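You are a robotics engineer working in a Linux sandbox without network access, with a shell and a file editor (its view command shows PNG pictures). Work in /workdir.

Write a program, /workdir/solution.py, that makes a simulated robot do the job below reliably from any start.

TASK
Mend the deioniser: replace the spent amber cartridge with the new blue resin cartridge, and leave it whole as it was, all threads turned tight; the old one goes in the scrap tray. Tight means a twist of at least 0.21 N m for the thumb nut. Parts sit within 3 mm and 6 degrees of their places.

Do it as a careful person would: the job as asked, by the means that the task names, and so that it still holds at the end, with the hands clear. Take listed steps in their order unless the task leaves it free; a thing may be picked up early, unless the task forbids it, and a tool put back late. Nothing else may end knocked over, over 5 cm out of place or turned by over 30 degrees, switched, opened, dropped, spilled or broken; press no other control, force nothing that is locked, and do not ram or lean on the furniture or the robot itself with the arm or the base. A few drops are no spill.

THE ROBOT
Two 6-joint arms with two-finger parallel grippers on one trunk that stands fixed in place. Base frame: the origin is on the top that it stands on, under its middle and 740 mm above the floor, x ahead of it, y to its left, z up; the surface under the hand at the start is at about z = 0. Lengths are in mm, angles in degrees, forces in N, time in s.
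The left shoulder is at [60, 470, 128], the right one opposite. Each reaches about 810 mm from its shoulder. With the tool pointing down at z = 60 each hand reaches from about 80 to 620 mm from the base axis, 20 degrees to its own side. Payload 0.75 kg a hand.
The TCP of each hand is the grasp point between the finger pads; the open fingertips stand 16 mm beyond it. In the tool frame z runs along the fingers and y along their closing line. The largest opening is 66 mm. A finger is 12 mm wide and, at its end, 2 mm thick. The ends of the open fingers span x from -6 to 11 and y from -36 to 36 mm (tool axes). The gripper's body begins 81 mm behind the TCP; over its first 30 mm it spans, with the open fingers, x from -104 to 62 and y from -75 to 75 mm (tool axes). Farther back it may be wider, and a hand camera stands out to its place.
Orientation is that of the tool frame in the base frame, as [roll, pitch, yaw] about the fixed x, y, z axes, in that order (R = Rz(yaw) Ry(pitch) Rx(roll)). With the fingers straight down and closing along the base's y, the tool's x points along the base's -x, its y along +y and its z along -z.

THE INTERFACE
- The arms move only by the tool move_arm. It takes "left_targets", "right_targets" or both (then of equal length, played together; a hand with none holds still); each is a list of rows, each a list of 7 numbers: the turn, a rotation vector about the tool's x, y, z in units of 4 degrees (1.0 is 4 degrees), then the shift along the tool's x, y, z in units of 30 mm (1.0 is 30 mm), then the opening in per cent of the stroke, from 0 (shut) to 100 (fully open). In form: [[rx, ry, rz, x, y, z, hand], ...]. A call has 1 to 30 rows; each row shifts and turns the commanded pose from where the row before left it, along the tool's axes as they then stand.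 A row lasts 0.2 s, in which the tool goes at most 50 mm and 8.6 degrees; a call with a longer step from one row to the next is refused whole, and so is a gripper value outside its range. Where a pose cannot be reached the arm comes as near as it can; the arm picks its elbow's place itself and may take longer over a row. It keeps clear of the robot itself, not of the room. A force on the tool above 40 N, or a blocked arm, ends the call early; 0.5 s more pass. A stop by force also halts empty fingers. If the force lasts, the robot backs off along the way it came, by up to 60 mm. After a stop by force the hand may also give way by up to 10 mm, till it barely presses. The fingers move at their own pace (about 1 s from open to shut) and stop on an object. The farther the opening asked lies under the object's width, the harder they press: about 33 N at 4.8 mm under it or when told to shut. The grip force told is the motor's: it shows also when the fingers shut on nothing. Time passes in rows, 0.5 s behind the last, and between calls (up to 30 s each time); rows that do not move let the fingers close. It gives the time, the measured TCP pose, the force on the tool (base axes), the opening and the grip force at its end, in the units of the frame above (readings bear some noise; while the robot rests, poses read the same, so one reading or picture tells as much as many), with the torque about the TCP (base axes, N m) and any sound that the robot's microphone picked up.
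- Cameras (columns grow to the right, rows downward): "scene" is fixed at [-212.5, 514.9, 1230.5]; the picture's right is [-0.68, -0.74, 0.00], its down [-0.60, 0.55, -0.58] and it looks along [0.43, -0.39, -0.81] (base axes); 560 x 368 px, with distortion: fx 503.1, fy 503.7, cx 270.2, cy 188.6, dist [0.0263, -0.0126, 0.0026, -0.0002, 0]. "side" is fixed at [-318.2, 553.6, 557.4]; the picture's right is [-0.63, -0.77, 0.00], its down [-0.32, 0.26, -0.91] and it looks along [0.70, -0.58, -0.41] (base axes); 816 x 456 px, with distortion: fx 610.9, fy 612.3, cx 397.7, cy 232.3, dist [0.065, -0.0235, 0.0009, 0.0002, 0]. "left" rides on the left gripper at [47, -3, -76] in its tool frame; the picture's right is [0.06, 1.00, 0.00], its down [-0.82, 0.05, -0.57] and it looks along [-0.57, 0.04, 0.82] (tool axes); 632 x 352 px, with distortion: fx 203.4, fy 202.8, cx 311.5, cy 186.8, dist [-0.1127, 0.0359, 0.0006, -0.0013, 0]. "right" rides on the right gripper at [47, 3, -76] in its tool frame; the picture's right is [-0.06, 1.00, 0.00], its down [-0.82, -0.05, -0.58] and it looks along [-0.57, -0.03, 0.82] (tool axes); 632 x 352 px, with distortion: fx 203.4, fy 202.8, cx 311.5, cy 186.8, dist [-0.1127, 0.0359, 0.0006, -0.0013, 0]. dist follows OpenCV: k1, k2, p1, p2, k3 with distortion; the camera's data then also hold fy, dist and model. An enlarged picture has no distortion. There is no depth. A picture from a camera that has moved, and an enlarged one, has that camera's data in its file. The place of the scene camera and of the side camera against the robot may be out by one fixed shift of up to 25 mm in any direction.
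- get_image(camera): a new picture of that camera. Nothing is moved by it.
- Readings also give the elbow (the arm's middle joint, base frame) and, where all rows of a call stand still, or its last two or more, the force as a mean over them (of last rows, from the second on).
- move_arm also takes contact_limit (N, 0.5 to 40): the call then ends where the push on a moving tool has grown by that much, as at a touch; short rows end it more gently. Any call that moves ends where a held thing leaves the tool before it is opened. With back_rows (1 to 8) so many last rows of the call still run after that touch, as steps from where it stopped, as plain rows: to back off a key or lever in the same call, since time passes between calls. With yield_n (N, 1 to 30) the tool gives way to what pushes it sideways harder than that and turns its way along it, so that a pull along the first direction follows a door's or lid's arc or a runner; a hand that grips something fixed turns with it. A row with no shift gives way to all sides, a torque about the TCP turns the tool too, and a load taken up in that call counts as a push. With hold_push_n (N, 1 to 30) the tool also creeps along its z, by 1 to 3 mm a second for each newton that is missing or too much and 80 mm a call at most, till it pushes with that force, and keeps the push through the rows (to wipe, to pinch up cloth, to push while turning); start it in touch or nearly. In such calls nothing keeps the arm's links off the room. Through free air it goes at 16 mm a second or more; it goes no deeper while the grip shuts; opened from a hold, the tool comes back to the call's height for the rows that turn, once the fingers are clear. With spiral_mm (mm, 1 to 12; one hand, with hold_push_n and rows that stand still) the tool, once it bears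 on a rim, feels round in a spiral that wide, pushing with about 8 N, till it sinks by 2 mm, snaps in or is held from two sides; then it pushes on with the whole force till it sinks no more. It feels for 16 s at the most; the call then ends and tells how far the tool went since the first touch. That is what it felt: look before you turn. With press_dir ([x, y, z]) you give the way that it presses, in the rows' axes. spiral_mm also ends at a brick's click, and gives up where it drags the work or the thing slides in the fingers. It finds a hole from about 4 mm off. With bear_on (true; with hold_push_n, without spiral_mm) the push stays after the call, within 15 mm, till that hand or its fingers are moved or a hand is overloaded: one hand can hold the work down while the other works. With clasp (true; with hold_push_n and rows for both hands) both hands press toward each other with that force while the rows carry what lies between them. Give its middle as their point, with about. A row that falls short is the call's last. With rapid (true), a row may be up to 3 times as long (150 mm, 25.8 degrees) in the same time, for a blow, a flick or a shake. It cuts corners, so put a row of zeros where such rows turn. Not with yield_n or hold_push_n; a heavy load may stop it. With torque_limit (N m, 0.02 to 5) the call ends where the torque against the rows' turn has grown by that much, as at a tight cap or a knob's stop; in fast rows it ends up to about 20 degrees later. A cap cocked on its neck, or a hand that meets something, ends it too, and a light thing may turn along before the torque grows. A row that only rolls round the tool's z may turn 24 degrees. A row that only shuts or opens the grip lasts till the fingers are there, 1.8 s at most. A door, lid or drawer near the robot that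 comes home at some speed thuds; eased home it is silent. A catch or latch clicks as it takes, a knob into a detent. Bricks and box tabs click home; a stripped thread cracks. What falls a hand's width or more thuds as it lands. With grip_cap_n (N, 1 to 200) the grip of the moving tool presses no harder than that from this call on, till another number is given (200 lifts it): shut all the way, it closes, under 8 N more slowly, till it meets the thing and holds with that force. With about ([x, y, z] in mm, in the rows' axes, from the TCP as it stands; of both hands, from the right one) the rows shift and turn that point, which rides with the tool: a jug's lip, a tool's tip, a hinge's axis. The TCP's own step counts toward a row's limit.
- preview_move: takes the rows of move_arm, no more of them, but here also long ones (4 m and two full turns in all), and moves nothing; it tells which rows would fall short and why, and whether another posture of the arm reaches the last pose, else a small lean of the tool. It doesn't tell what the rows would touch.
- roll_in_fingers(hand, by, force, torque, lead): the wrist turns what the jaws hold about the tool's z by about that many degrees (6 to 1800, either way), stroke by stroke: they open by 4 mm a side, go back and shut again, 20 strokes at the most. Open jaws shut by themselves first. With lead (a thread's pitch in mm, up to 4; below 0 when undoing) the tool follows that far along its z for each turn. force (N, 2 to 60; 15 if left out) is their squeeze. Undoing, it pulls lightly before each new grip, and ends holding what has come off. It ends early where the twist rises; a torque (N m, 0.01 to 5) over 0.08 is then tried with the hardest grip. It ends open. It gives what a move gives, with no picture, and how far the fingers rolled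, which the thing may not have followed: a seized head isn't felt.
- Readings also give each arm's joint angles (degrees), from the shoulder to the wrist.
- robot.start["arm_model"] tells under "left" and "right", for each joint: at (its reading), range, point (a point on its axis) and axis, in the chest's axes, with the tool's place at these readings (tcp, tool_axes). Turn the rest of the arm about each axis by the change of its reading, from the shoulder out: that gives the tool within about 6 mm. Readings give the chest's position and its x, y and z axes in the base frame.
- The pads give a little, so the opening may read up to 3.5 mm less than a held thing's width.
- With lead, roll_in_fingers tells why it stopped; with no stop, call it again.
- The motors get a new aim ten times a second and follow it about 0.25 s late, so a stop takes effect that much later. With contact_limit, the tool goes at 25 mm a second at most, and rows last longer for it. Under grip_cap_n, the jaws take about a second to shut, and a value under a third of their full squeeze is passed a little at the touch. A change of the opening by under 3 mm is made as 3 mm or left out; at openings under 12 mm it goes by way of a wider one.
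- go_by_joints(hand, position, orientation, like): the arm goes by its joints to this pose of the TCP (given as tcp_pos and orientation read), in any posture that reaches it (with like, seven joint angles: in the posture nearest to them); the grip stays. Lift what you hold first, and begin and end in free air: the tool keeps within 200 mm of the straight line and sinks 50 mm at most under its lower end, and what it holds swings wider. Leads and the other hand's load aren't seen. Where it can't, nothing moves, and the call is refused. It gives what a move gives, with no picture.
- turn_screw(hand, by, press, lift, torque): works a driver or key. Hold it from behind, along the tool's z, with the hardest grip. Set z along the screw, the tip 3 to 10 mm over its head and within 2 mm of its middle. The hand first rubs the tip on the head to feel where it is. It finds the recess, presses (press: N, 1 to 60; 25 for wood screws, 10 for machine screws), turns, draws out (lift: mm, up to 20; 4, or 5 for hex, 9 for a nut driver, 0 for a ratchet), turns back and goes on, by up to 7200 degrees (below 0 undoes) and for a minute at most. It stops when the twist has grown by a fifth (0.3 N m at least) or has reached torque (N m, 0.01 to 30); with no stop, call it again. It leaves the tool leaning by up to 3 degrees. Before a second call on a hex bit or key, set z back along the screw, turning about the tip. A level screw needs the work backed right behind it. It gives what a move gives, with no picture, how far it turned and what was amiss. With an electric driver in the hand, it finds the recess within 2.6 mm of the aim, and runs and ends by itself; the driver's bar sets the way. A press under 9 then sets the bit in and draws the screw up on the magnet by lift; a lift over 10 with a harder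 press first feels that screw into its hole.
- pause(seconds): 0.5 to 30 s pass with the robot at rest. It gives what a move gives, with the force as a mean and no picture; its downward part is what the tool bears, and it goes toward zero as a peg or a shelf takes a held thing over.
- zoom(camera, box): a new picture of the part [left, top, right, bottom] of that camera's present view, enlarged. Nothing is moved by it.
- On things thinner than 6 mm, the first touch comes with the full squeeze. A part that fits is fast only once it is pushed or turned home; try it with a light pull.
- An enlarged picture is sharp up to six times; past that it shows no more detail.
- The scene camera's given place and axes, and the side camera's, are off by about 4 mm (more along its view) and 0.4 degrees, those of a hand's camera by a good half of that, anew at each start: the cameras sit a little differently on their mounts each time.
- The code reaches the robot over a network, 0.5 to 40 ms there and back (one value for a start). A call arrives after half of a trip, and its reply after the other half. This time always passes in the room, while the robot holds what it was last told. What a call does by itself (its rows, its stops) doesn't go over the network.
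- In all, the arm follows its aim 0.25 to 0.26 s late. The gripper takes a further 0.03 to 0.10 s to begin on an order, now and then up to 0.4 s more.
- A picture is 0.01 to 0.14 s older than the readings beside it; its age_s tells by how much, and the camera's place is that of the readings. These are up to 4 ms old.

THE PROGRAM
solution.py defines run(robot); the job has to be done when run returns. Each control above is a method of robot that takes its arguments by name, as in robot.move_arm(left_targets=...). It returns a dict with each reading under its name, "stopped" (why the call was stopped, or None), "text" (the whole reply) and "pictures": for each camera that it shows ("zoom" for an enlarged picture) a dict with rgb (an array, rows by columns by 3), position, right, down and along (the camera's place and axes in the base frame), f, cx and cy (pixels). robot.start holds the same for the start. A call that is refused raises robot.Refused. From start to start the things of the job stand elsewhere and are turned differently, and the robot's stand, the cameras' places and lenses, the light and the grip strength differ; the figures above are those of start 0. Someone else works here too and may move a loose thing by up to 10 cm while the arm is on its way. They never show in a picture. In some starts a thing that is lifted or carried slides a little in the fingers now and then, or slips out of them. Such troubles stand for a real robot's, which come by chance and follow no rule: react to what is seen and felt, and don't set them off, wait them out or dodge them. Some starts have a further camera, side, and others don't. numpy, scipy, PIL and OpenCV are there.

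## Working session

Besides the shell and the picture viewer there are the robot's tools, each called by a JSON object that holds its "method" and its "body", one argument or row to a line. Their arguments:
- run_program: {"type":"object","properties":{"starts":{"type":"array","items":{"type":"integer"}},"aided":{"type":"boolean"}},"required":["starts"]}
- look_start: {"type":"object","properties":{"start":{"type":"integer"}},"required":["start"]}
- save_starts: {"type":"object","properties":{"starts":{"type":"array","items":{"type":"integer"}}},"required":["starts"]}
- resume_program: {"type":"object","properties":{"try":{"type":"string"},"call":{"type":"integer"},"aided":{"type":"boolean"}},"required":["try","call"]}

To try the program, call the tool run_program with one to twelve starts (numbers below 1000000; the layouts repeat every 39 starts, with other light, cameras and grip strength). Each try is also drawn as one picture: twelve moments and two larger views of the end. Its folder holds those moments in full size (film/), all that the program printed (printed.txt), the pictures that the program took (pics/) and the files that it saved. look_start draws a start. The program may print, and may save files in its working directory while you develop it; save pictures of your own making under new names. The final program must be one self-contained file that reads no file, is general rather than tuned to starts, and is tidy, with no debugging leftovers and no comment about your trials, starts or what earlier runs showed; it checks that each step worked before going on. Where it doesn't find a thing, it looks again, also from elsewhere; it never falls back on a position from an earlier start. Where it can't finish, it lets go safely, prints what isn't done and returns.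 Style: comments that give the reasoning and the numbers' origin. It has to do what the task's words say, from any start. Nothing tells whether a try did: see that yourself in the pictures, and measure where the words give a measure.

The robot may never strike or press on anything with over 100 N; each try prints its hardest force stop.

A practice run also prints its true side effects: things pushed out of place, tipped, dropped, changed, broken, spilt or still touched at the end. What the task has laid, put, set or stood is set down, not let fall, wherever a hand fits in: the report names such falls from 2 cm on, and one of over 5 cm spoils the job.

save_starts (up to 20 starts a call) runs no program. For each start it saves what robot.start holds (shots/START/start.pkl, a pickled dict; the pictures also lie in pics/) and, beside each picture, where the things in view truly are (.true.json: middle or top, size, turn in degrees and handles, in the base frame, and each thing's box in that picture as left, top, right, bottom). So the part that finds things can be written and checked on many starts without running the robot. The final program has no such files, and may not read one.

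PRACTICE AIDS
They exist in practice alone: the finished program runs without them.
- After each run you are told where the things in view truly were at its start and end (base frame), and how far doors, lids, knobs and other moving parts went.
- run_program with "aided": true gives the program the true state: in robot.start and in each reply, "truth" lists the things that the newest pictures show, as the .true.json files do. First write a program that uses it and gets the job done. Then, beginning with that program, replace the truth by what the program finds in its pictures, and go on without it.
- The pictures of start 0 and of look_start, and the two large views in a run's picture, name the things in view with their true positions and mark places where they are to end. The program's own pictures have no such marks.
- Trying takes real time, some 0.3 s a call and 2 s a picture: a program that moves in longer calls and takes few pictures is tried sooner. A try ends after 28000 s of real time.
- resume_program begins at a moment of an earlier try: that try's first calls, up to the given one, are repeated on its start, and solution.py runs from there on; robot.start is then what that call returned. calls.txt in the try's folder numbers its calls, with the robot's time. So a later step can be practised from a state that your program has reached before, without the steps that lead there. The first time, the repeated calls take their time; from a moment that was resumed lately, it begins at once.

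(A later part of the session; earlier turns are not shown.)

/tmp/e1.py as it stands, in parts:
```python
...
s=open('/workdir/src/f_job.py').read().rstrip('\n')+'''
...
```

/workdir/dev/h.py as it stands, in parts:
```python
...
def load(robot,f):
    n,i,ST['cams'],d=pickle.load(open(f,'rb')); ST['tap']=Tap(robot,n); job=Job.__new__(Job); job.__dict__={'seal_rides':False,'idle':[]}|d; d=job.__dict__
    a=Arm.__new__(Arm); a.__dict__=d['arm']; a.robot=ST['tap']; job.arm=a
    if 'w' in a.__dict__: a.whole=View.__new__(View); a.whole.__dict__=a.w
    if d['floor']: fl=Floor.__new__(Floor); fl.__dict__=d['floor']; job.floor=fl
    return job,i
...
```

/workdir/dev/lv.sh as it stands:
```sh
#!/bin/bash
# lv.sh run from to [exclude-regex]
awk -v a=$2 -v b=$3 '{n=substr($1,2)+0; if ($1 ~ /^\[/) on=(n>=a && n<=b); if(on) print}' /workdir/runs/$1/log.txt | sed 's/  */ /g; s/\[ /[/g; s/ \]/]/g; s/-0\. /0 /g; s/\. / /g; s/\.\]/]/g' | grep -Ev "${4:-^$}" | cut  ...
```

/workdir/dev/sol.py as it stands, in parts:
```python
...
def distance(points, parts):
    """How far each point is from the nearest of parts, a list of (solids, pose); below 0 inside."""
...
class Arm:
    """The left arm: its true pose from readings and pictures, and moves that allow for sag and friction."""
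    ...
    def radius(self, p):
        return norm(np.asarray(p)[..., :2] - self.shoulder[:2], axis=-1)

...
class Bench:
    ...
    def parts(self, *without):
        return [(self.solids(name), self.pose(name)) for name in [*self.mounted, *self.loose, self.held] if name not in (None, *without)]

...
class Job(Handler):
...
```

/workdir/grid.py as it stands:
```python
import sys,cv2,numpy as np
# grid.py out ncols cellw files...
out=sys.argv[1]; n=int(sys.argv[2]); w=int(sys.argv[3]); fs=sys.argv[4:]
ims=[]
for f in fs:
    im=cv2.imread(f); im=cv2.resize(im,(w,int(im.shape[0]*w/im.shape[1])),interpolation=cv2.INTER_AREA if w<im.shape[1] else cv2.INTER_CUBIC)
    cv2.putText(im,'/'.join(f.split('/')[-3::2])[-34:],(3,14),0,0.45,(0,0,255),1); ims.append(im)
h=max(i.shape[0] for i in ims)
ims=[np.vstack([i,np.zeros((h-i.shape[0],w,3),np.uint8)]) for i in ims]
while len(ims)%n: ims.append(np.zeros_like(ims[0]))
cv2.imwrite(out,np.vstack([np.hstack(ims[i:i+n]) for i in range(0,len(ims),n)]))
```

{"method": "run_program", "body": {
  "starts": [10,23,25,27],
  "aided": true
}}

```text
start 10: the program ran to its end; ended at 993 s after 776 calls; force stops 0; side effects: none; picture: runs/040_start10/film.png
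truly, at the start (base frame, mm): deioniser base middle [297.0, 137.0, 67.0], turned -131.0 degrees; carbon cartridge middle [335.0, 180.0, 64.0], turned -131.0 degrees; blue resin cartridge middle [409.0, 414.0, 42.0], turned 128.0 degrees; fine filter cartridge middle [259.0, 93.0, 64.0], turned -131.0 degrees; deioniser head middle [297.0, 137.0, 105.0], turned -131.0 degrees; pressure sleeve middle [363.0, 212.0, 118.0], turned -131.0 degrees; pressure sleeve middle [231.0, 62.0, 118.0], turned -131.0 degrees; thumb nut middle [363.0, 212.0, 131.0], turned -131.0 degrees; thumb nut middle [231.0, 62.0, 131.0], turned -131.0 degrees; spent amber cartridge middle [297.0, 137.0, 64.0], turned -131.0 degrees; spent tray top [311.0, -116.0, 4.0], turned -111.0 degrees; sonde body middle [340.0, -480.0, 38.0], turned -90.0 degrees; sealing ring middle [215.0, -480.0, 16.0], turned -90.0 degrees; battery middle [248.0, -355.0, 30.0], turned -90.0 degrees; leaflet middle [541.0, 150.0, 133.0], turned -89.0 degrees; seal rest middle [215.0, -480.0, 7.0], turned -90.0 degrees
truly, at the end (base frame, mm): deioniser base middle [296.0, 137.0, 67.0], turned -131.0 degrees; carbon cartridge middle [335.0, 181.0, 64.0], turned -131.0 degrees; blue resin cartridge middle [296.0, 137.0, 64.0], turned 71.0 degrees; fine filter cartridge middle [259.0, 93.0, 64.0], turned -131.0 degrees; deioniser head middle [296.0, 137.0, 105.0], turned -131.0 degrees; pressure sleeve middle [362.0, 213.0, 118.0], turned -114.0 degrees; pressure sleeve middle [232.0, 62.0, 118.0], turned -130.0 degrees; thumb nut middle [362.0, 213.0, 131.0], turned 140.0 degrees; thumb nut middle [231.0, 62.0, 130.0], turned 145.0 degrees; spent amber cartridge middle [278.0, -94.0, 46.0], turned -126.0 degrees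; spent tray top [311.0, -116.0, 4.0], turned -111.0 degrees; leaflet middle [541.0, 150.0, 133.0], turned -89.0 degrees; sonde body middle [340.0, -480.0, 38.0], turned -90.0 degrees; sealing ring middle [215.0, -480.0, 16.0], turned -90.0 degrees; battery middle [248.0, -355.0, 30.0], turned -90.0 degrees; seal rest middle [215.0, -480.0, 7.0], turned -90.0 degrees
1@20 2@117 3@211 4@231 5@254 6@278 7@326 8@380 9@413 10@415 11@452 12@496 13@532 14@634 15@731 16@774 17@776 real 805 s cpu 37

start 23: the program ran to its end; ended at 1032 s after 840 calls; force stops 0; side effects: none; picture: runs/040_start23/film.png
truly, at the start (base frame, mm): deioniser base middle [150.0, 121.0, 67.0], turned -107.0 degrees; carbon cartridge middle [168.0, 176.0, 64.0], turned -107.0 degrees; blue resin cartridge middle [326.0, 278.0, 42.0], turned -9.0 degrees; fine filter cartridge middle [133.0, 65.0, 64.0], turned -107.0 degrees; deioniser head middle [150.0, 121.0, 105.0], turned -107.0 degrees; pressure sleeve middle [180.0, 216.0, 118.0], turned -107.0 degrees; pressure sleeve middle [120.0, 25.0, 118.0], turned -107.0 degrees; thumb nut middle [180.0, 216.0, 131.0], turned -107.0 degrees; thumb nut middle [120.0, 25.0, 131.0], turned -107.0 degrees; spent amber cartridge middle [150.0, 121.0, 64.0], turned -107.0 degrees; spent tray top [342.0, 64.0, 4.0], turned -155.0 degrees; sonde body middle [340.0, -480.0, 38.0], turned -90.0 degrees; sealing ring middle [215.0, -480.0, 16.0], turned -90.0 degrees; battery middle [248.0, -355.0, 30.0], turned -90.0 degrees; seal rest middle [215.0, -480.0, 7.0], turned -90.0 degrees; battery middle [202.0, -355.0, 30.0], turned -90.0 degrees
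truly, at the end (base frame, mm): deioniser base middle [148.0, 121.0, 67.0], turned -108.0 degrees; carbon cartridge middle [166.0, 176.0, 64.0], turned -108.0 degrees; blue resin cartridge middle [148.0, 122.0, 64.0], turned -43.0 degrees; fine filter cartridge middle [130.0, 67.0, 64.0], turned -108.0 degrees; deioniser head middle [148.0, 121.0, 105.0], turned -108.0 degrees; pressure sleeve middle [179.0, 217.0, 118.0], turned -103.0 degrees; pressure sleeve middle [117.0, 27.0, 118.0], turned -18.0 degrees; thumb nut middle [179.0, 216.0, 131.0], turned 154.0 degrees; thumb nut middle [117.0, 26.0, 131.0], turned -43.0 degrees; spent amber cartridge middle [316.0, 91.0, 46.0], turned -95.0 degrees; spent tray top [342.0, 64.0, 4.0], turned -155.0 degrees; sonde body middle [340.0, -480.0, 38.0], turned -90.0 degrees; scrap tray middle [342.0, 64.0, 12.0], turned -155.0 degrees; sealing ring middle [215.0, -480.0, 16.0], turned -90.0 degrees; battery middle [248.0, -355.0, 30.0], turned -90.0 degrees; seal rest middle [215.0, -480.0, 7.0], turned -90.0 degrees
1@20 2@117 3@213 4@233 5@259 6@286 7@327 8@360 9@389 10@391 11@431 12@468 13@505 14@611 15@797 16@838 17@840 real 862 s cpu 47

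start 25: the program ran to its end; ended at 296 s after 211 calls; force stops 0; side effects: di nut1 is still touched; picture: runs/040_start25/film.png
truly, at the start (base frame, mm): deioniser base middle [219.0, 152.0, 67.0], turned -87.0 degrees; carbon cartridge middle [217.0, 210.0, 64.0], turned -87.0 degrees; blue resin cartridge middle [280.0, 390.0, 42.0], turned 61.0 degrees; fine filter cartridge middle [222.0, 94.0, 64.0], turned -87.0 degrees; deioniser head middle [219.0, 152.0, 105.0], turned -87.0 degrees; pressure sleeve middle [215.0, 252.0, 118.0], turned -87.0 degrees; pressure sleeve middle [224.0, 52.0, 118.0], turned -87.0 degrees; thumb nut middle [215.0, 252.0, 131.0], turned -87.0 degrees; thumb nut middle [224.0, 52.0, 131.0], turned -87.0 degrees; spent amber cartridge middle [219.0, 152.0, 64.0], turned -87.0 degrees; spent tray top [276.0, -123.0, 4.0], turned -82.0 degrees; sonde body middle [340.0, -480.0, 38.0], turned -90.0 degrees; sealing ring middle [215.0, -480.0, 16.0], turned -90.0 degrees; battery middle [248.0, -355.0, 30.0], turned -90.0 degrees; leaflet middle [474.0, 270.0, 133.0], turned -90.0 degrees; seal rest middle [215.0, -480.0, 7.0], turned -90.0 degrees
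truly, at the end (base frame, mm): deioniser base middle [219.0, 152.0, 67.0], turned -87.0 degrees; carbon cartridge middle [217.0, 210.0, 64.0], turned -87.0 degrees; blue resin cartridge middle [280.0, 390.0, 42.0], turned 61.0 degrees; fine filter cartridge middle [222.0, 95.0, 64.0], turned -87.0 degrees; deioniser head middle [219.0, 153.0, 105.0], turned -87.0 degrees; pressure sleeve middle [215.0, 252.0, 118.0], turned -87.0 degrees; pressure sleeve middle [224.0, 53.0, 118.0], turned -87.0 degrees; thumb nut middle [284.0, 472.0, 8.0], turned 13.0 degrees; thumb nut middle [227.0, 47.0, 290.0], turned 171.0 degrees; spent amber cartridge middle [219.0, 152.0, 64.0], turned -87.0 degrees; spent tray top [276.0, -123.0, 4.0], turned -82.0 degrees; sonde body middle [340.0, -480.0, 38.0], turned -90.0 degrees; sealing ring middle [215.0, -480.0, 16.0], turned -90.0 degrees; battery middle [248.0, -355.0, 30.0], turned -90.0 degrees; seal rest middle [215.0, -480.0, 7.0], turned -90.0 degrees; battery middle [202.0, -355.0, 30.0], turned -90.0 degrees
1@20 2@118 Trying to take off the nut 2: there is no free place for the nut 2.
Trying to take off the nut 2: there is no free place for the nut 2.
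Trying to take off the nut 2: there is no free place for the nut 2.
Trying to take off the nut 2: there is no free place for the nut 2.
FAILED take off the nut 2
real 279 s cpu 13

start 27: the program ran to its end; ended at 555 s after 411 calls; force stops 0; side effects: none; picture: runs/040_start27/film.png
truly, at the start (base frame, mm): deioniser base middle [354.0, 353.0, 67.0], turned -87.0 degrees; carbon cartridge middle [351.0, 411.0, 64.0], turned -87.0 degrees; blue resin cartridge middle [257.0, 314.0, 42.0], turned 50.0 degrees; fine filter cartridge middle [357.0, 295.0, 64.0], turned -87.0 degrees; deioniser head middle [354.0, 353.0, 105.0], turned -87.0 degrees; pressure sleeve middle [349.0, 453.0, 118.0], turned -87.0 degrees; pressure sleeve middle [359.0, 253.0, 118.0], turned -87.0 degrees; thumb nut middle [349.0, 453.0, 131.0], turned -87.0 degrees; thumb nut middle [359.0, 253.0, 131.0], turned -87.0 degrees; spent amber cartridge middle [354.0, 353.0, 64.0], turned -87.0 degrees; spent tray top [202.0, 70.0, 4.0], turned -143.0 degrees; sonde body middle [340.0, -480.0, 38.0], turned -90.0 degrees; battery middle [248.0, -355.0, 30.0], turned -90.0 degrees; sealing ring middle [215.0, -480.0, 16.0], turned -90.0 degrees; battery middle [202.0, -355.0, 30.0], turned -90.0 degrees; seal rest middle [215.0, -480.0, 7.0], turned -90.0 degrees
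truly, at the end (base frame, mm): deioniser base middle [350.0, 354.0, 67.0], turned -85.0 degrees; carbon cartridge middle [344.0, 412.0, 64.0], turned -85.0 degrees; cartridge seal middle [344.0, 412.0, 95.0], turned -85.0 degrees; blue resin cartridge middle [278.0, 238.0, 20.0], turned -132.0 degrees; cartridge seal middle [301.0, 217.0, 19.0], turned 49.0 degrees; fine filter cartridge middle [355.0, 296.0, 64.0], turned -85.0 degrees; cartridge seal middle [355.0, 296.0, 95.0], turned -85.0 degrees; deioniser head middle [235.0, 209.0, 8.0], turned -30.0 degrees; pressure sleeve middle [72.0, 232.0, 5.0], turned -166.0 degrees; pressure sleeve middle [378.0, 117.0, 5.0], turned 120.0 degrees; thumb nut middle [177.0, 492.0, 15.0], turned 102.0 degrees; thumb nut middle [68.0, 148.0, 8.0], turned 91.0 degrees; spent amber cartridge middle [193.0, 107.0, 46.0], turned -124.0 degrees; spent tray top [202.0, 70.0, 4.0], turned -143.0 degrees; sonde body middle [340.0, -480.0, 38.0], turned -90.0 degrees; battery middle [248.0, -355.0, 30.0], turned -90.0 degrees
1@20 Trying to take off the nut 1: stopped in row 6 (left hand): the held thing left the tool; the commanded pose is now the measured one.
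2@117 3@216 4@239 5@263 6@287 7@326 8@355 Trying to put in the blue cartridge: stopped in row 6 (left hand): the held thing left the tool; the commanded pose is now the measured one.
Trying to put in the blue cartridge: the blue was not found again.
Trying to put in the blue cartridge: the blue was not found again.
Trying to put in the blue cartridge: the blue was not found again.
FAILED put in the blue cartridge
real 423 s cpu 27
```

```bash
cd /workdir; dev/lv.sh 040_start27 95 117 "roll |grip 0|File|\^\^|~~" | cut -c1-260; echo ......; dev/lv.sh 040_start27 355 385 "roll |grip 0|File|\^\^|~~"; grep TRUTH runs/040_start27/log.txt | head -2 | sed 's/  */ /g' | cut -c1-900
```

```text
[105] plunge 6.5 of -6.0 n2 Fz -0.2 z 160.3
[107] ex nut 1 [-0.1 -0.1 1 0.1 0 0] sc 0.30/38 of 5 first 0.22 total None
[107] ex nut 1 [-0.6 0.4 0.9 2.5 1.8 0.3] sc 0.35/45 of 5 first 0.31 total None
[107] hold nut 1 [5.1 0 23.6] [-4.4 -5.2] False
[108] !! stopped in row 6 (left hand): the held thing left the tool; the commanded pose is now the measured one ['stopped in row 6 (left hand): the held thing left the to
[108] XX "solution.py", line 1217, in park
 self.set_down(self.spot(self.held, keep))
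 self.travel(raised(goal, lift))
 n=ST['tap'].n; r=f(self,*a,**k); after(self,r,ST['tap'].n-n,*a,**k); return r
 arm.follow(self.way(a, up) + across + self.way(over, b) or [T])
 self.send(aims, free, ways[-1] * steady)
 raise Trouble(stopped)
<run_path>.Trouble: stopped in row 6 (left hand): the held thing left the tool; the commanded pose is now the measured one

[109] TRUTH deioniser [350 354 67] y-85 t0| carbon ca [345 412 64] y-85 t0| blue resi [257 314 42] y50 t0| fine filt [355 296 64] y-85 t0| deioniser [350 354 105] y-85 t0
[115] search nut 1 []
[117] search nut 1 [(array([176 , 494.9]), 0)]
[117] SOUGHT nut 1 [176 494.9 0] False
[117] == STEP 2 take_off nut 2
......
[355] ex amber [-0.6 0.3 0.1 0 0 0] sc 0.93/258 
[355] == STEP 8 put_on blue
[359] ex blue [0 0.1 0.1 -0.1 -0.1 0] sc 0.81/413 
[363] settle True 3 [0.8 -0.1 1.6] [0.1 -0.3 -0]
[365] plunge 29.0 of 29.5 n2 Fz 0.5 z 62.6
[369] ex blue [-0.2 0.4 0 -0.1 -0.3 -0] sc 0.75/288 
[371] ex blue [-0.1 0 0 -0.1 0 -0] sc 0.75/287 
[371] hold blue [2.8 -0.1 62.5] [-0.2 -0] True
[372] !! stopped in row 6 (left hand): the held thing left the tool; the commanded pose is now the measured one ['stopped in row 6 (left hand): the held thing left the to
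[372] XX lf.travel(next((over @ P for P in aside if arm.reaches(over @ P) and self.clearance(over @ P, arm.width) > 12), over))
 n=ST['tap'].n; r=f(self,*a,**k); after(self,r,ST['tap'].n-n,*a,**k); return r
 arm.follow(self.way(a, up) + across + self.way(over, b) or [T])
 self.send(aims, free, ways[-1] * steady)
 raise Trouble(stopped)
<run_path>.Trouble: stopped in row 6 (left hand): the held thing left the tool; the commanded pose is now the measured one

[373] TRUTH deioniser [350 354 67] y-85 t0| carbon ca [344 412 64] y-85 t0| blue resi [278 238 20] y-132 t90| cartridge [301 217 19] y49 t90| fine filt [355 296 64] y-85 
[379] search blue []
[381] search blue []
[383] search blue []
[109] TRUTH deioniser [350. 354. 67.] y-85 t0| carbon ca [345. 412. 64.] y-85 t0| blue resi [257. 314. 42.] y50 t0| fine filt [355. 296. 64.] y-85 t0| deioniser [350. 354. 105.] y-85 t0| pressure [340. 453. 119.] y-84 t0| pressure [359. 254. 118.] y-85 t0| thumb nut [177. 492. 15.] y11 t90| thumb nut [359. 254. 131.] y-85 t0| spent amb [350. 354. 64.] y-85 t0| spent tra [202. 70. 4.] y-143 tNone| sonde bod [ 340. -480. 38.] y-90 t0| hose coup [122. 600. 6.] y-90 t90| battery [ 248. -355. 30.] y-90 t0| sealing r [ 215. -480. 16.] y-90 t0| battery [ 202. -355. 30.] y-90 t0|
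[373] TRUTH deioniser [350. 354. 67.] y-85 t0| carbon ca [344. 412. 64.] y-85 t0| blue resi [278. 238. 20.] y-132 t90| cartridge [301. 217. 19.] y49 t90| fine filt [355. 296. 64.] y-85 t0| cartridge [355. 296. 95.] y-85 t0| deioniser [235. 209. 8.] y-30 t0| pressure [ 72. 232. 5.] y-166 t0| pressure [378. 117. 5.] y120 t0| thumb nut [177. 492. 15.] y102 t90| thumb nut [ 68. 148. 8.] y91 t0| spent amb [193. 107. 46.] y-124 t0| spent tra [202. 70. 4.] y-143 tNone| leaflet [540. 142. 133.] y-84 t0| sonde bod [ 340. -480. 38.] y-90 t0| battery [ 248. -355. 30.] y-90 t0|
```

```bash
cd /workdir && dev/lv.sh 040_start23 611 800 "roll |grip 0|File|\^\^|~~|  ex " | head -70
```

```text
[611] sight [0.3 -0.6 0.1 0 0 -0.3] sc 0.90/529 True 
[611] ex nut 1 [0 0 0.3 -0.1 0.4 0] sc 0.99/217 
[611] seated nut 1 True [0 0 0.3 -0.4 -0.2 0]
[611] == STEP 14 run_down nut 2
[615] ex nut 2 [2.1 -0.1 0 0 0 0] sc 0.99/212 
[617] settle True 1 [-0.5 -0.1 -0.2] [0.6 0 0.5]
[618] plunge 17.2 of 17.4 n1 Fz 0.7 z 21.7
[622] ex nut 2 [-0.6 0.2 0 0 0 -0] sc 0.81/101 
[624] ex nut 2 [-0.1 0.2 0.2 -0.1 0.1 0] sc 0.82/103 
[624] hold nut 2 [-2.3 -0.7 21.6] [0.1 0.2] True
[628] ex nut 2 [0.1 -0.1 1.4 0 0.1 0] sc 0.97/175 
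[628] hold nut 2 [-2.4 -0.8 20.2] [0 0.1] True
[628] sight [-0.6 -0.9 -0.1 0 0 -0] sc 0.97/366 True 
[631] settle True 2 [-0.2 -0.4 1.4] [0.3 -0.1 0.5]
[635] plunge 4.1 of 9.2 n4 Fz 8.5 z 153.8
[639] ex nut 2 [-0.1 0.1 -0.5 0.1 -0.1 -0] sc 0.96/175 
[639] hold nut 2 [-2.4 -0.7 20.7] [0.1 0.2] True
[639] sight [-0.5 0.7 0.2 0.1 0 -0.1] sc 0.88/331 True 
[648] settle False 8 [-0.5 0 -0.4] [0.1 0.1 -0.1]
[648] settle True 0 [-0.5 0 -0.4] [0.1 0.1 -0.1]
[653] plunge 6.4 of 11.0 n5 Fz 10.6 z 153.8
[657] ex nut 2 [0 0 -0.2 -0.1 0 -0] sc 0.93/171 
[657] hold nut 2 [-2.4 -0.7 20.9] [-0.1 0.2] True
[657] sight [-0.4 0.5 0.1 0.1 0 -0.1] sc 0.93/353 True 
[658] settle True 0 [0.4 -0.4 1.7] [0 -0.3 -0.2]
[662] plunge 3.8 of 8.9 n4 Fz 7.5 z 154.4
[666] ex nut 2 [0 0 -0.3 -0.1 0 -0] sc 0.93/172 
[666] hold nut 2 [-2.4 -0.7 21.2] [-0.1 0.3] True
[666] sight [-1.2 0.6 0.1 0 0 -0.7] sc 0.95/364 True first 0.67/252 moved [-0.1 0.3 -0.7]
[668] settle True 1 [-0.1 -0.3 0.3] [-0.1 0 0.2]
[671] plunge 2.0 of 10.3 n3 Fz 7.2 z 158.0
[675] ex nut 2 [0 0 -0.4 0 0 0] sc 0.92/169 
[675] hold nut 2 [-2.4 -0.8 21.6] [-0.1 0.3] True
[675] sight [0 -0.2 0.1 0 0 0.1] sc 0.93/348 True 
[678] settle True 2 [0.3 0 0.6] [0.1 0 0]
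[682] plunge 5.5 of 10.0 n4 Fz 9.2 z 154.5
[686] ex nut 2 [-0.1 0.1 -0.1 0 0 0] sc 0.93/172 
[686] hold nut 2 [-2.4 -0.7 21.7] [-0.1 0.3] True
[686] sight [-0.5 0.3 0.1 0 0 0] sc 0.94/351 True 
[688] settle True 1 [0.1 0.1 1.6] [0 -0.4 1.1]
[692] plunge 4.7 of 9.0 n4 Fz 7.9 z 154.5
[696] ex nut 2 [0 0 -0.2 0.2 -0.2 -0] sc 0.96/175 
[696] hold nut 2 [-2.5 -0.7 22] [0.1 0.3] True
[696] sight [-0.1 0.2 0.1 0 0 0] sc 0.93/346 True 
[699] settle True 2 [-0.2 0.1 -1.6] [0.2 0.6 0.2]
[704] plunge 8.0 of 12.2 n5 Fz 7.9 z 154.7
[708] ex nut 2 [-0.1 0.1 -1.4 0 0 0] sc 0.96/173 
[708] hold nut 2 [-2.5 -0.5 23.3] [0.1 0.4] True
[708] sight [-0.3 0.2 0.1 0 0 -0] sc 0.84/323 True 
[709] settle True 0 [0 0 0.1] [-0.2 -0.1 -0.2]
[713] plunge 3.8 of 10.5 n4 Fz 8.0 z 158.5
[717] ex nut 2 [0.2 -0.1 0.5 -0.1 0.2 -0] sc 0.93/168 
[717] hold nut 2 [-2.5 -0.7 22.8] [-0.1 0.3] True
[717] sight [-0.1 0.2 0 0 0 -0.1] sc 0.94/358 True 
[719] settle True 1 [0.3 -0.1 -0.6] [-0.2 0.4 0.1]
[725] plunge 7.4 of 11.1 n6 Fz 7.7 z 155.0
[734] plunge 3.2 of 3.4 n1 Fz -1.0 z 151.7
[743] plunge 2.8 of 2.2 n1 Fz -1.2 z 150.0
[761] plunge 3.0 of 1.8 n2 Fz -1.8 z 147.6
[778] plunge 3.6 of 2.6 n1 Fz -2.0 z 146.0
[797] sight [-1.5 -0.1 0.3 0 0 -0.4] sc 0.86/555 True 
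[797] ex nut 2 [0 0 0.5 0 0.3 0] sc 0.97/206 
[797] seated nut 2 True [0 0 0.5 -0.3 -0.1 0]
[797] == STEP 15 tighten_both
```

View /workdir/runs/040_start27/film.png

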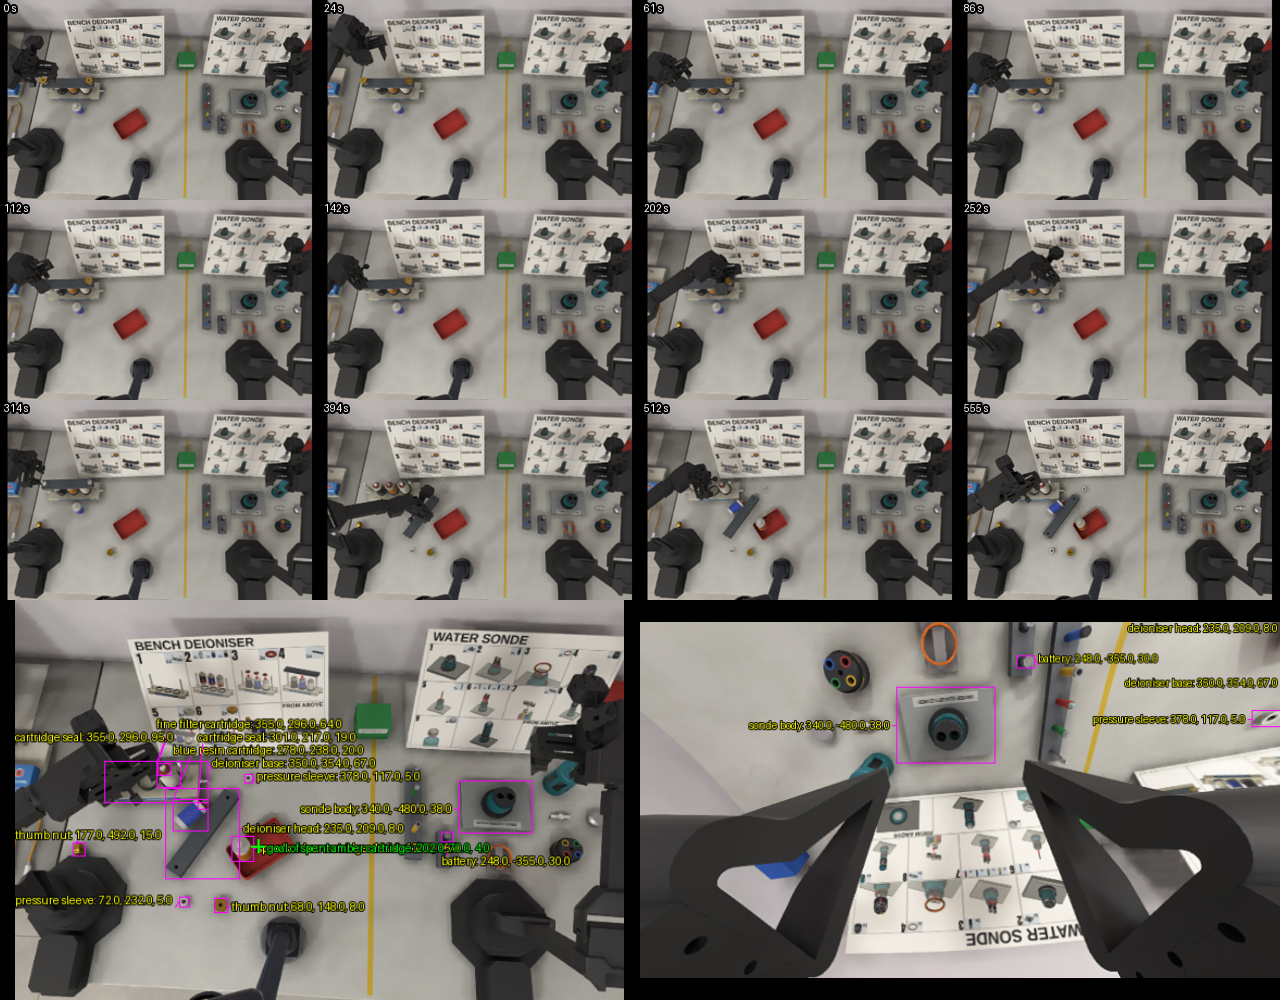

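```bash
cd /workdir && python - <<'EOF'
import pickle,sys,numpy as np
sys.path.insert(0,'dev'); import sol
np.set_printoptions(precision=1,suppress=True,linewidth=200)
for f in ('101','102'):
    n,i,c,d=pickle.load(open('runs/040_start27/step%s.pkl'%f,'rb')); a=d['arm']; print(n,a['read'][:3,3],a['width'],a['reply']['text'][:420].replace('\n',' | '))
EOF
dev/lv.sh 040_start27 20 106 "  ex " | grep -E "grip|plunge|sight|settle|travel" | cut -c1-100; grep -E "^(10[5-9]|36[89]|37[0-3]) " runs/040_start27/calls.txt; for r in runs/03[57]_start* runs/040_*; do echo $r $(awk '/STEP/{on=/run_down/} on&&/plunge/&&/Fz (1?[0-9]\.|[5-9])/&&$5>7' $r/log.txt | awk '{printf "%.1f ", $5-2-$3}') '|' $(grep press_home $r/log.txt | awk '{printf "%s ", $3}'); done; python grid.py v/g.png 2 700 runs/040_start27/f0107_exnut1.jpg $(ls runs/040_start27/pics/*_zoom.png | awk -F/ '$4+0>100' | head -1)
```

```text
108 [267.5 370.7 168.2] 0.0 t: 147.8 | left_tcp_pos: [267.5, 370.7, 168.2] | left_orientation: [-177.3, 1.9, -85.8] | left_wrist_force: [1.1, -0.4, 0.4] | left_wrist_torque: [-0.01, 0.1, -0.03] | left_grip_width: 0.0 | left_gripper_force: 3.5 | left_joint angles: [28.2, -24.2, 0.0, 125.5, -3.0, 77.5, 122.9] | left_elbow: [-1.0, 502.1, 425.9] | right_tcp_pos: [300.4, -469.6, 323.9] | right_orientation: [180.0, -0.8, -179.6] | right_wrist_force: [-0.7, 0.6, -0.5] | righ
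372 [320.6 334.  167.8] 0.0 t: 485.5 | left_tcp_pos: [320.6, 334.0, 167.8] | left_orientation: [-179.2, 2.1, 103.4] | left_wrist_force: [1.1, 0.3, 0.0] | left_wrist_torque: [0.0, 0.13, -0.02] | left_grip_width: 0.0 | left_gripper_force: 12.5 | left_joint angles: [26.1, -11.4, 0.0, 114.2, 2.2, 76.5, -51.1] | left_elbow: [59.0, 469.8, 434.0] | right_tcp_pos: [300.4, -469.6, 324.0] | right_orientation: [180.0, -0.8, -179.6] | right_wrist_force: [-0.4, -0.3, -1.0] | right
[20] sight [-0.6 3.9 1.1 -1.4 -0.6 -0.1] sc 0.93/243 True 
[21] travel [351.2 457.1 186.4] roll -130 r 291 err [-0.2 1.3 1.8 0.5 0 -0]
[24] sight [-2.2 -0.6 0.6 0.1 -0.3 0.1] sc 0.89/452 True 
[28] settle True 3 [-0.2 0.3 -0] [-0.1 -0.3 -0.1]
[30] plunge 17.1 of 17.0 n2 Fz 1.2 z 144.3
[32] grip 0 200 w 29.2 32.6 dev [-98.2 -1.3 144.4]
[40] grip 0 20 w 29.2 18.9 dev [-99.5 -3.1 144.7]
[48] grip 0 20 w 29.2 18.7 dev [-99.5 -3.5 144.7]
[56] plunge 1.9 of -1.7 n1 Fz -1.5 z 147.0
[57] grip 0 20 w 28.4 19.4 dev [-98.6 -4.5 148]
[65] grip 0 20 w 28.4 18.6 dev [-99.9 -5.5 148]
[73] grip 0 20 w 28.8 19.2 dev [-99.6 -6.4 148.2]
[81] grip 0 20 w 28.4 19.0 dev [-100.3 -6.6 148.5]
[89] plunge 3.0 of -1.8 n1 Fz 0.7 z 151.7
[90] grip 0 20 w 29.2 17.4 dev [-99.2 -7.5 152.7]
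[98] grip 0 20 w 28.8 18.9 dev [-99.8 -9 152.8]
[105] plunge 6.5 of -6.0 n2 Fz -0.2 z 160.3
105 143.6 s move_arm
106 144.6 s move_arm
107 144.6 s zoom
108 147.8 s move_arm
109 147.9 s get_image
368 480.8 s move_arm
369 480.8 s zoom
370 482.7 s move_arm
371 482.7 s zoom
372 485.5 s move_arm
373 485.6 s get_image
runs/035_start1 -2.5 0.3 -3.5 -0.0 | 0.7 0.4 0.8 1.0 0.5
runs/035_start16 |
runs/035_start3 | 0.7
runs/035_start5 | 1.5
runs/037_start10 | -0.2
runs/037_start16 |
runs/037_start19 -3.0 0.9 -2.2 -1.1 | -3.8 -0.2 -0.1 -1.1 -1.7
runs/037_start5 -2.1 -0.5 -4.0 0.4 | -3.4 -0.0 1.1 -3.3 -1.0
runs/040_start10 -4.3 0.1 -3.9 -2.0 | -2.7 -0.6 0.5 -2.1 -2.7
runs/040_start23 -2.5 1.9 0.8 -1.8 3.1 2.6 3.1 6.3 2.5 2.3 2.2 4.7 1.7 | -1.7 -0.1 0.4 -2.2 -0.3
runs/040_start25 |
runs/040_start27 | -3.3
```

View /workdir/v/g.png

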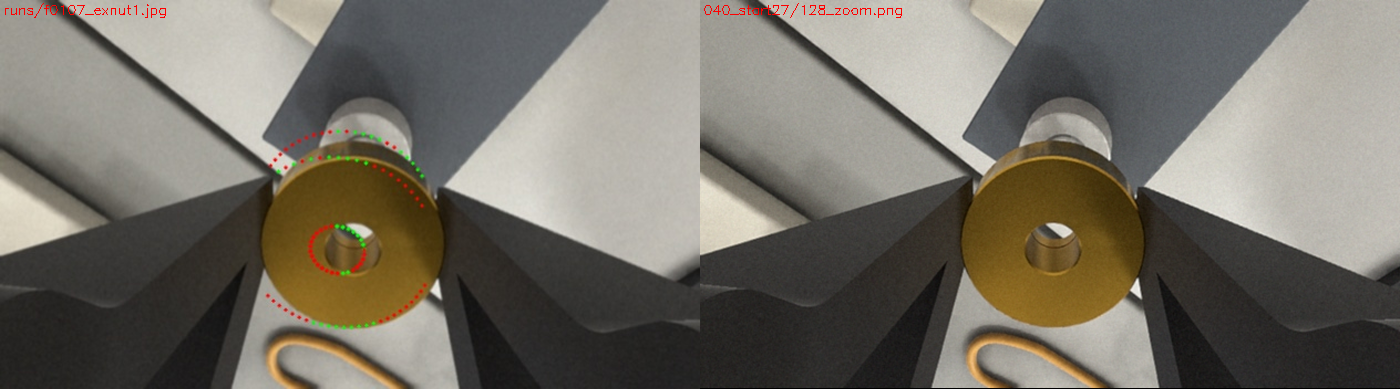

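```bash
cd /workdir && dev/lv.sh 040_start27 32 105 | grep -E "grip|roll" | sed -n '4,15p' | cut -c1-100; python - <<'EOF'
import pickle,sys,numpy as np,cv2
sys.path.insert(0,'dev'); import sol
from sol import *
ims=[]
for f in ('040_start25/step101','040_start27/step02'):
    n,i,c,d=pickle.load(open('runs/%s.pkl'%f,'rb')); fl=d['floor']
    j=Job.__new__(Job); j.__dict__=d; a=Arm.__new__(Arm); a.__dict__=d['arm']; j.arm=a
    im=np.zeros(fl['field'].shape+(3,),np.uint8); im[fl['field']>0]=120; im[fl['field']>32]=220
    im[distance(fl['grid']+[0,0,8],j.parts(j.held))<0]=(0,0,255)
    r=a.radius(fl['grid']); im[(abs(r-205)<2)|(abs(r-485)<2)]=(0,200,0)
    ims.append(cv2.resize(im[::-1,::-1],None,fx=3,fy=3,interpolation=0))
cv2.imwrite('v/a.png',np.hstack(ims))
print(np.degrees(a.limits).round())
EOF
python grid.py v/g.png 1 1000 v/a.png runs/040_start25/pics/000_scene.png
```

```text
[40] grip 0 20 w 29.2 18.9 dev [-99.5 -3.1 144.7]
[42] roll -134 q7 -1.2 M -0.11 F [4.5 3.2 -3.7] dev [-100.1 -1.2 144.8] 
[44] roll -134 q7 133.0 M -0.13 F [0.2 1.1 1.6] dev [-101.1 -3 144.6] 
[48] grip 0 20 w 29.2 18.7 dev [-99.5 -3.5 144.7]
[50] roll -134 q7 -1.0 M -0.14 F [6.4 2.2 -0.4] dev [-100.1 -2.1 145.1] 
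[52] roll -134 q7 133.1 M -0.11 F [2.5 2 0.2] dev [-100.4 -2.7 145] 
[57] grip 0 20 w 28.4 19.4 dev [-98.6 -4.5 148]
[59] roll -134 q7 -0.1 M -0.09 F [5.5 2.5 -0.4] dev [-100.4 -2.9 147.8] 
[61] roll -134 q7 134.4 M -0.11 F [-3.9 1.7 2.5] dev [-101.7 -6.4 147.8] 
[65] grip 0 20 w 28.4 18.6 dev [-99.9 -5.5 148]
[67] roll -134 q7 -0.6 M -0.08 F [4.6 2.2 -0.2] dev [-100.2 -5.2 148.1] 
[69] roll -134 q7 133.7 M -0.07 F [2.8 1.5 1.2] dev [-100.5 -5.7 148.1] 
[[-175.  175.]
 [-104.   70.]
 [   2.  178.]
 [-175.  175.]
 [-105.  126.]
 [-175.  175.]]
```

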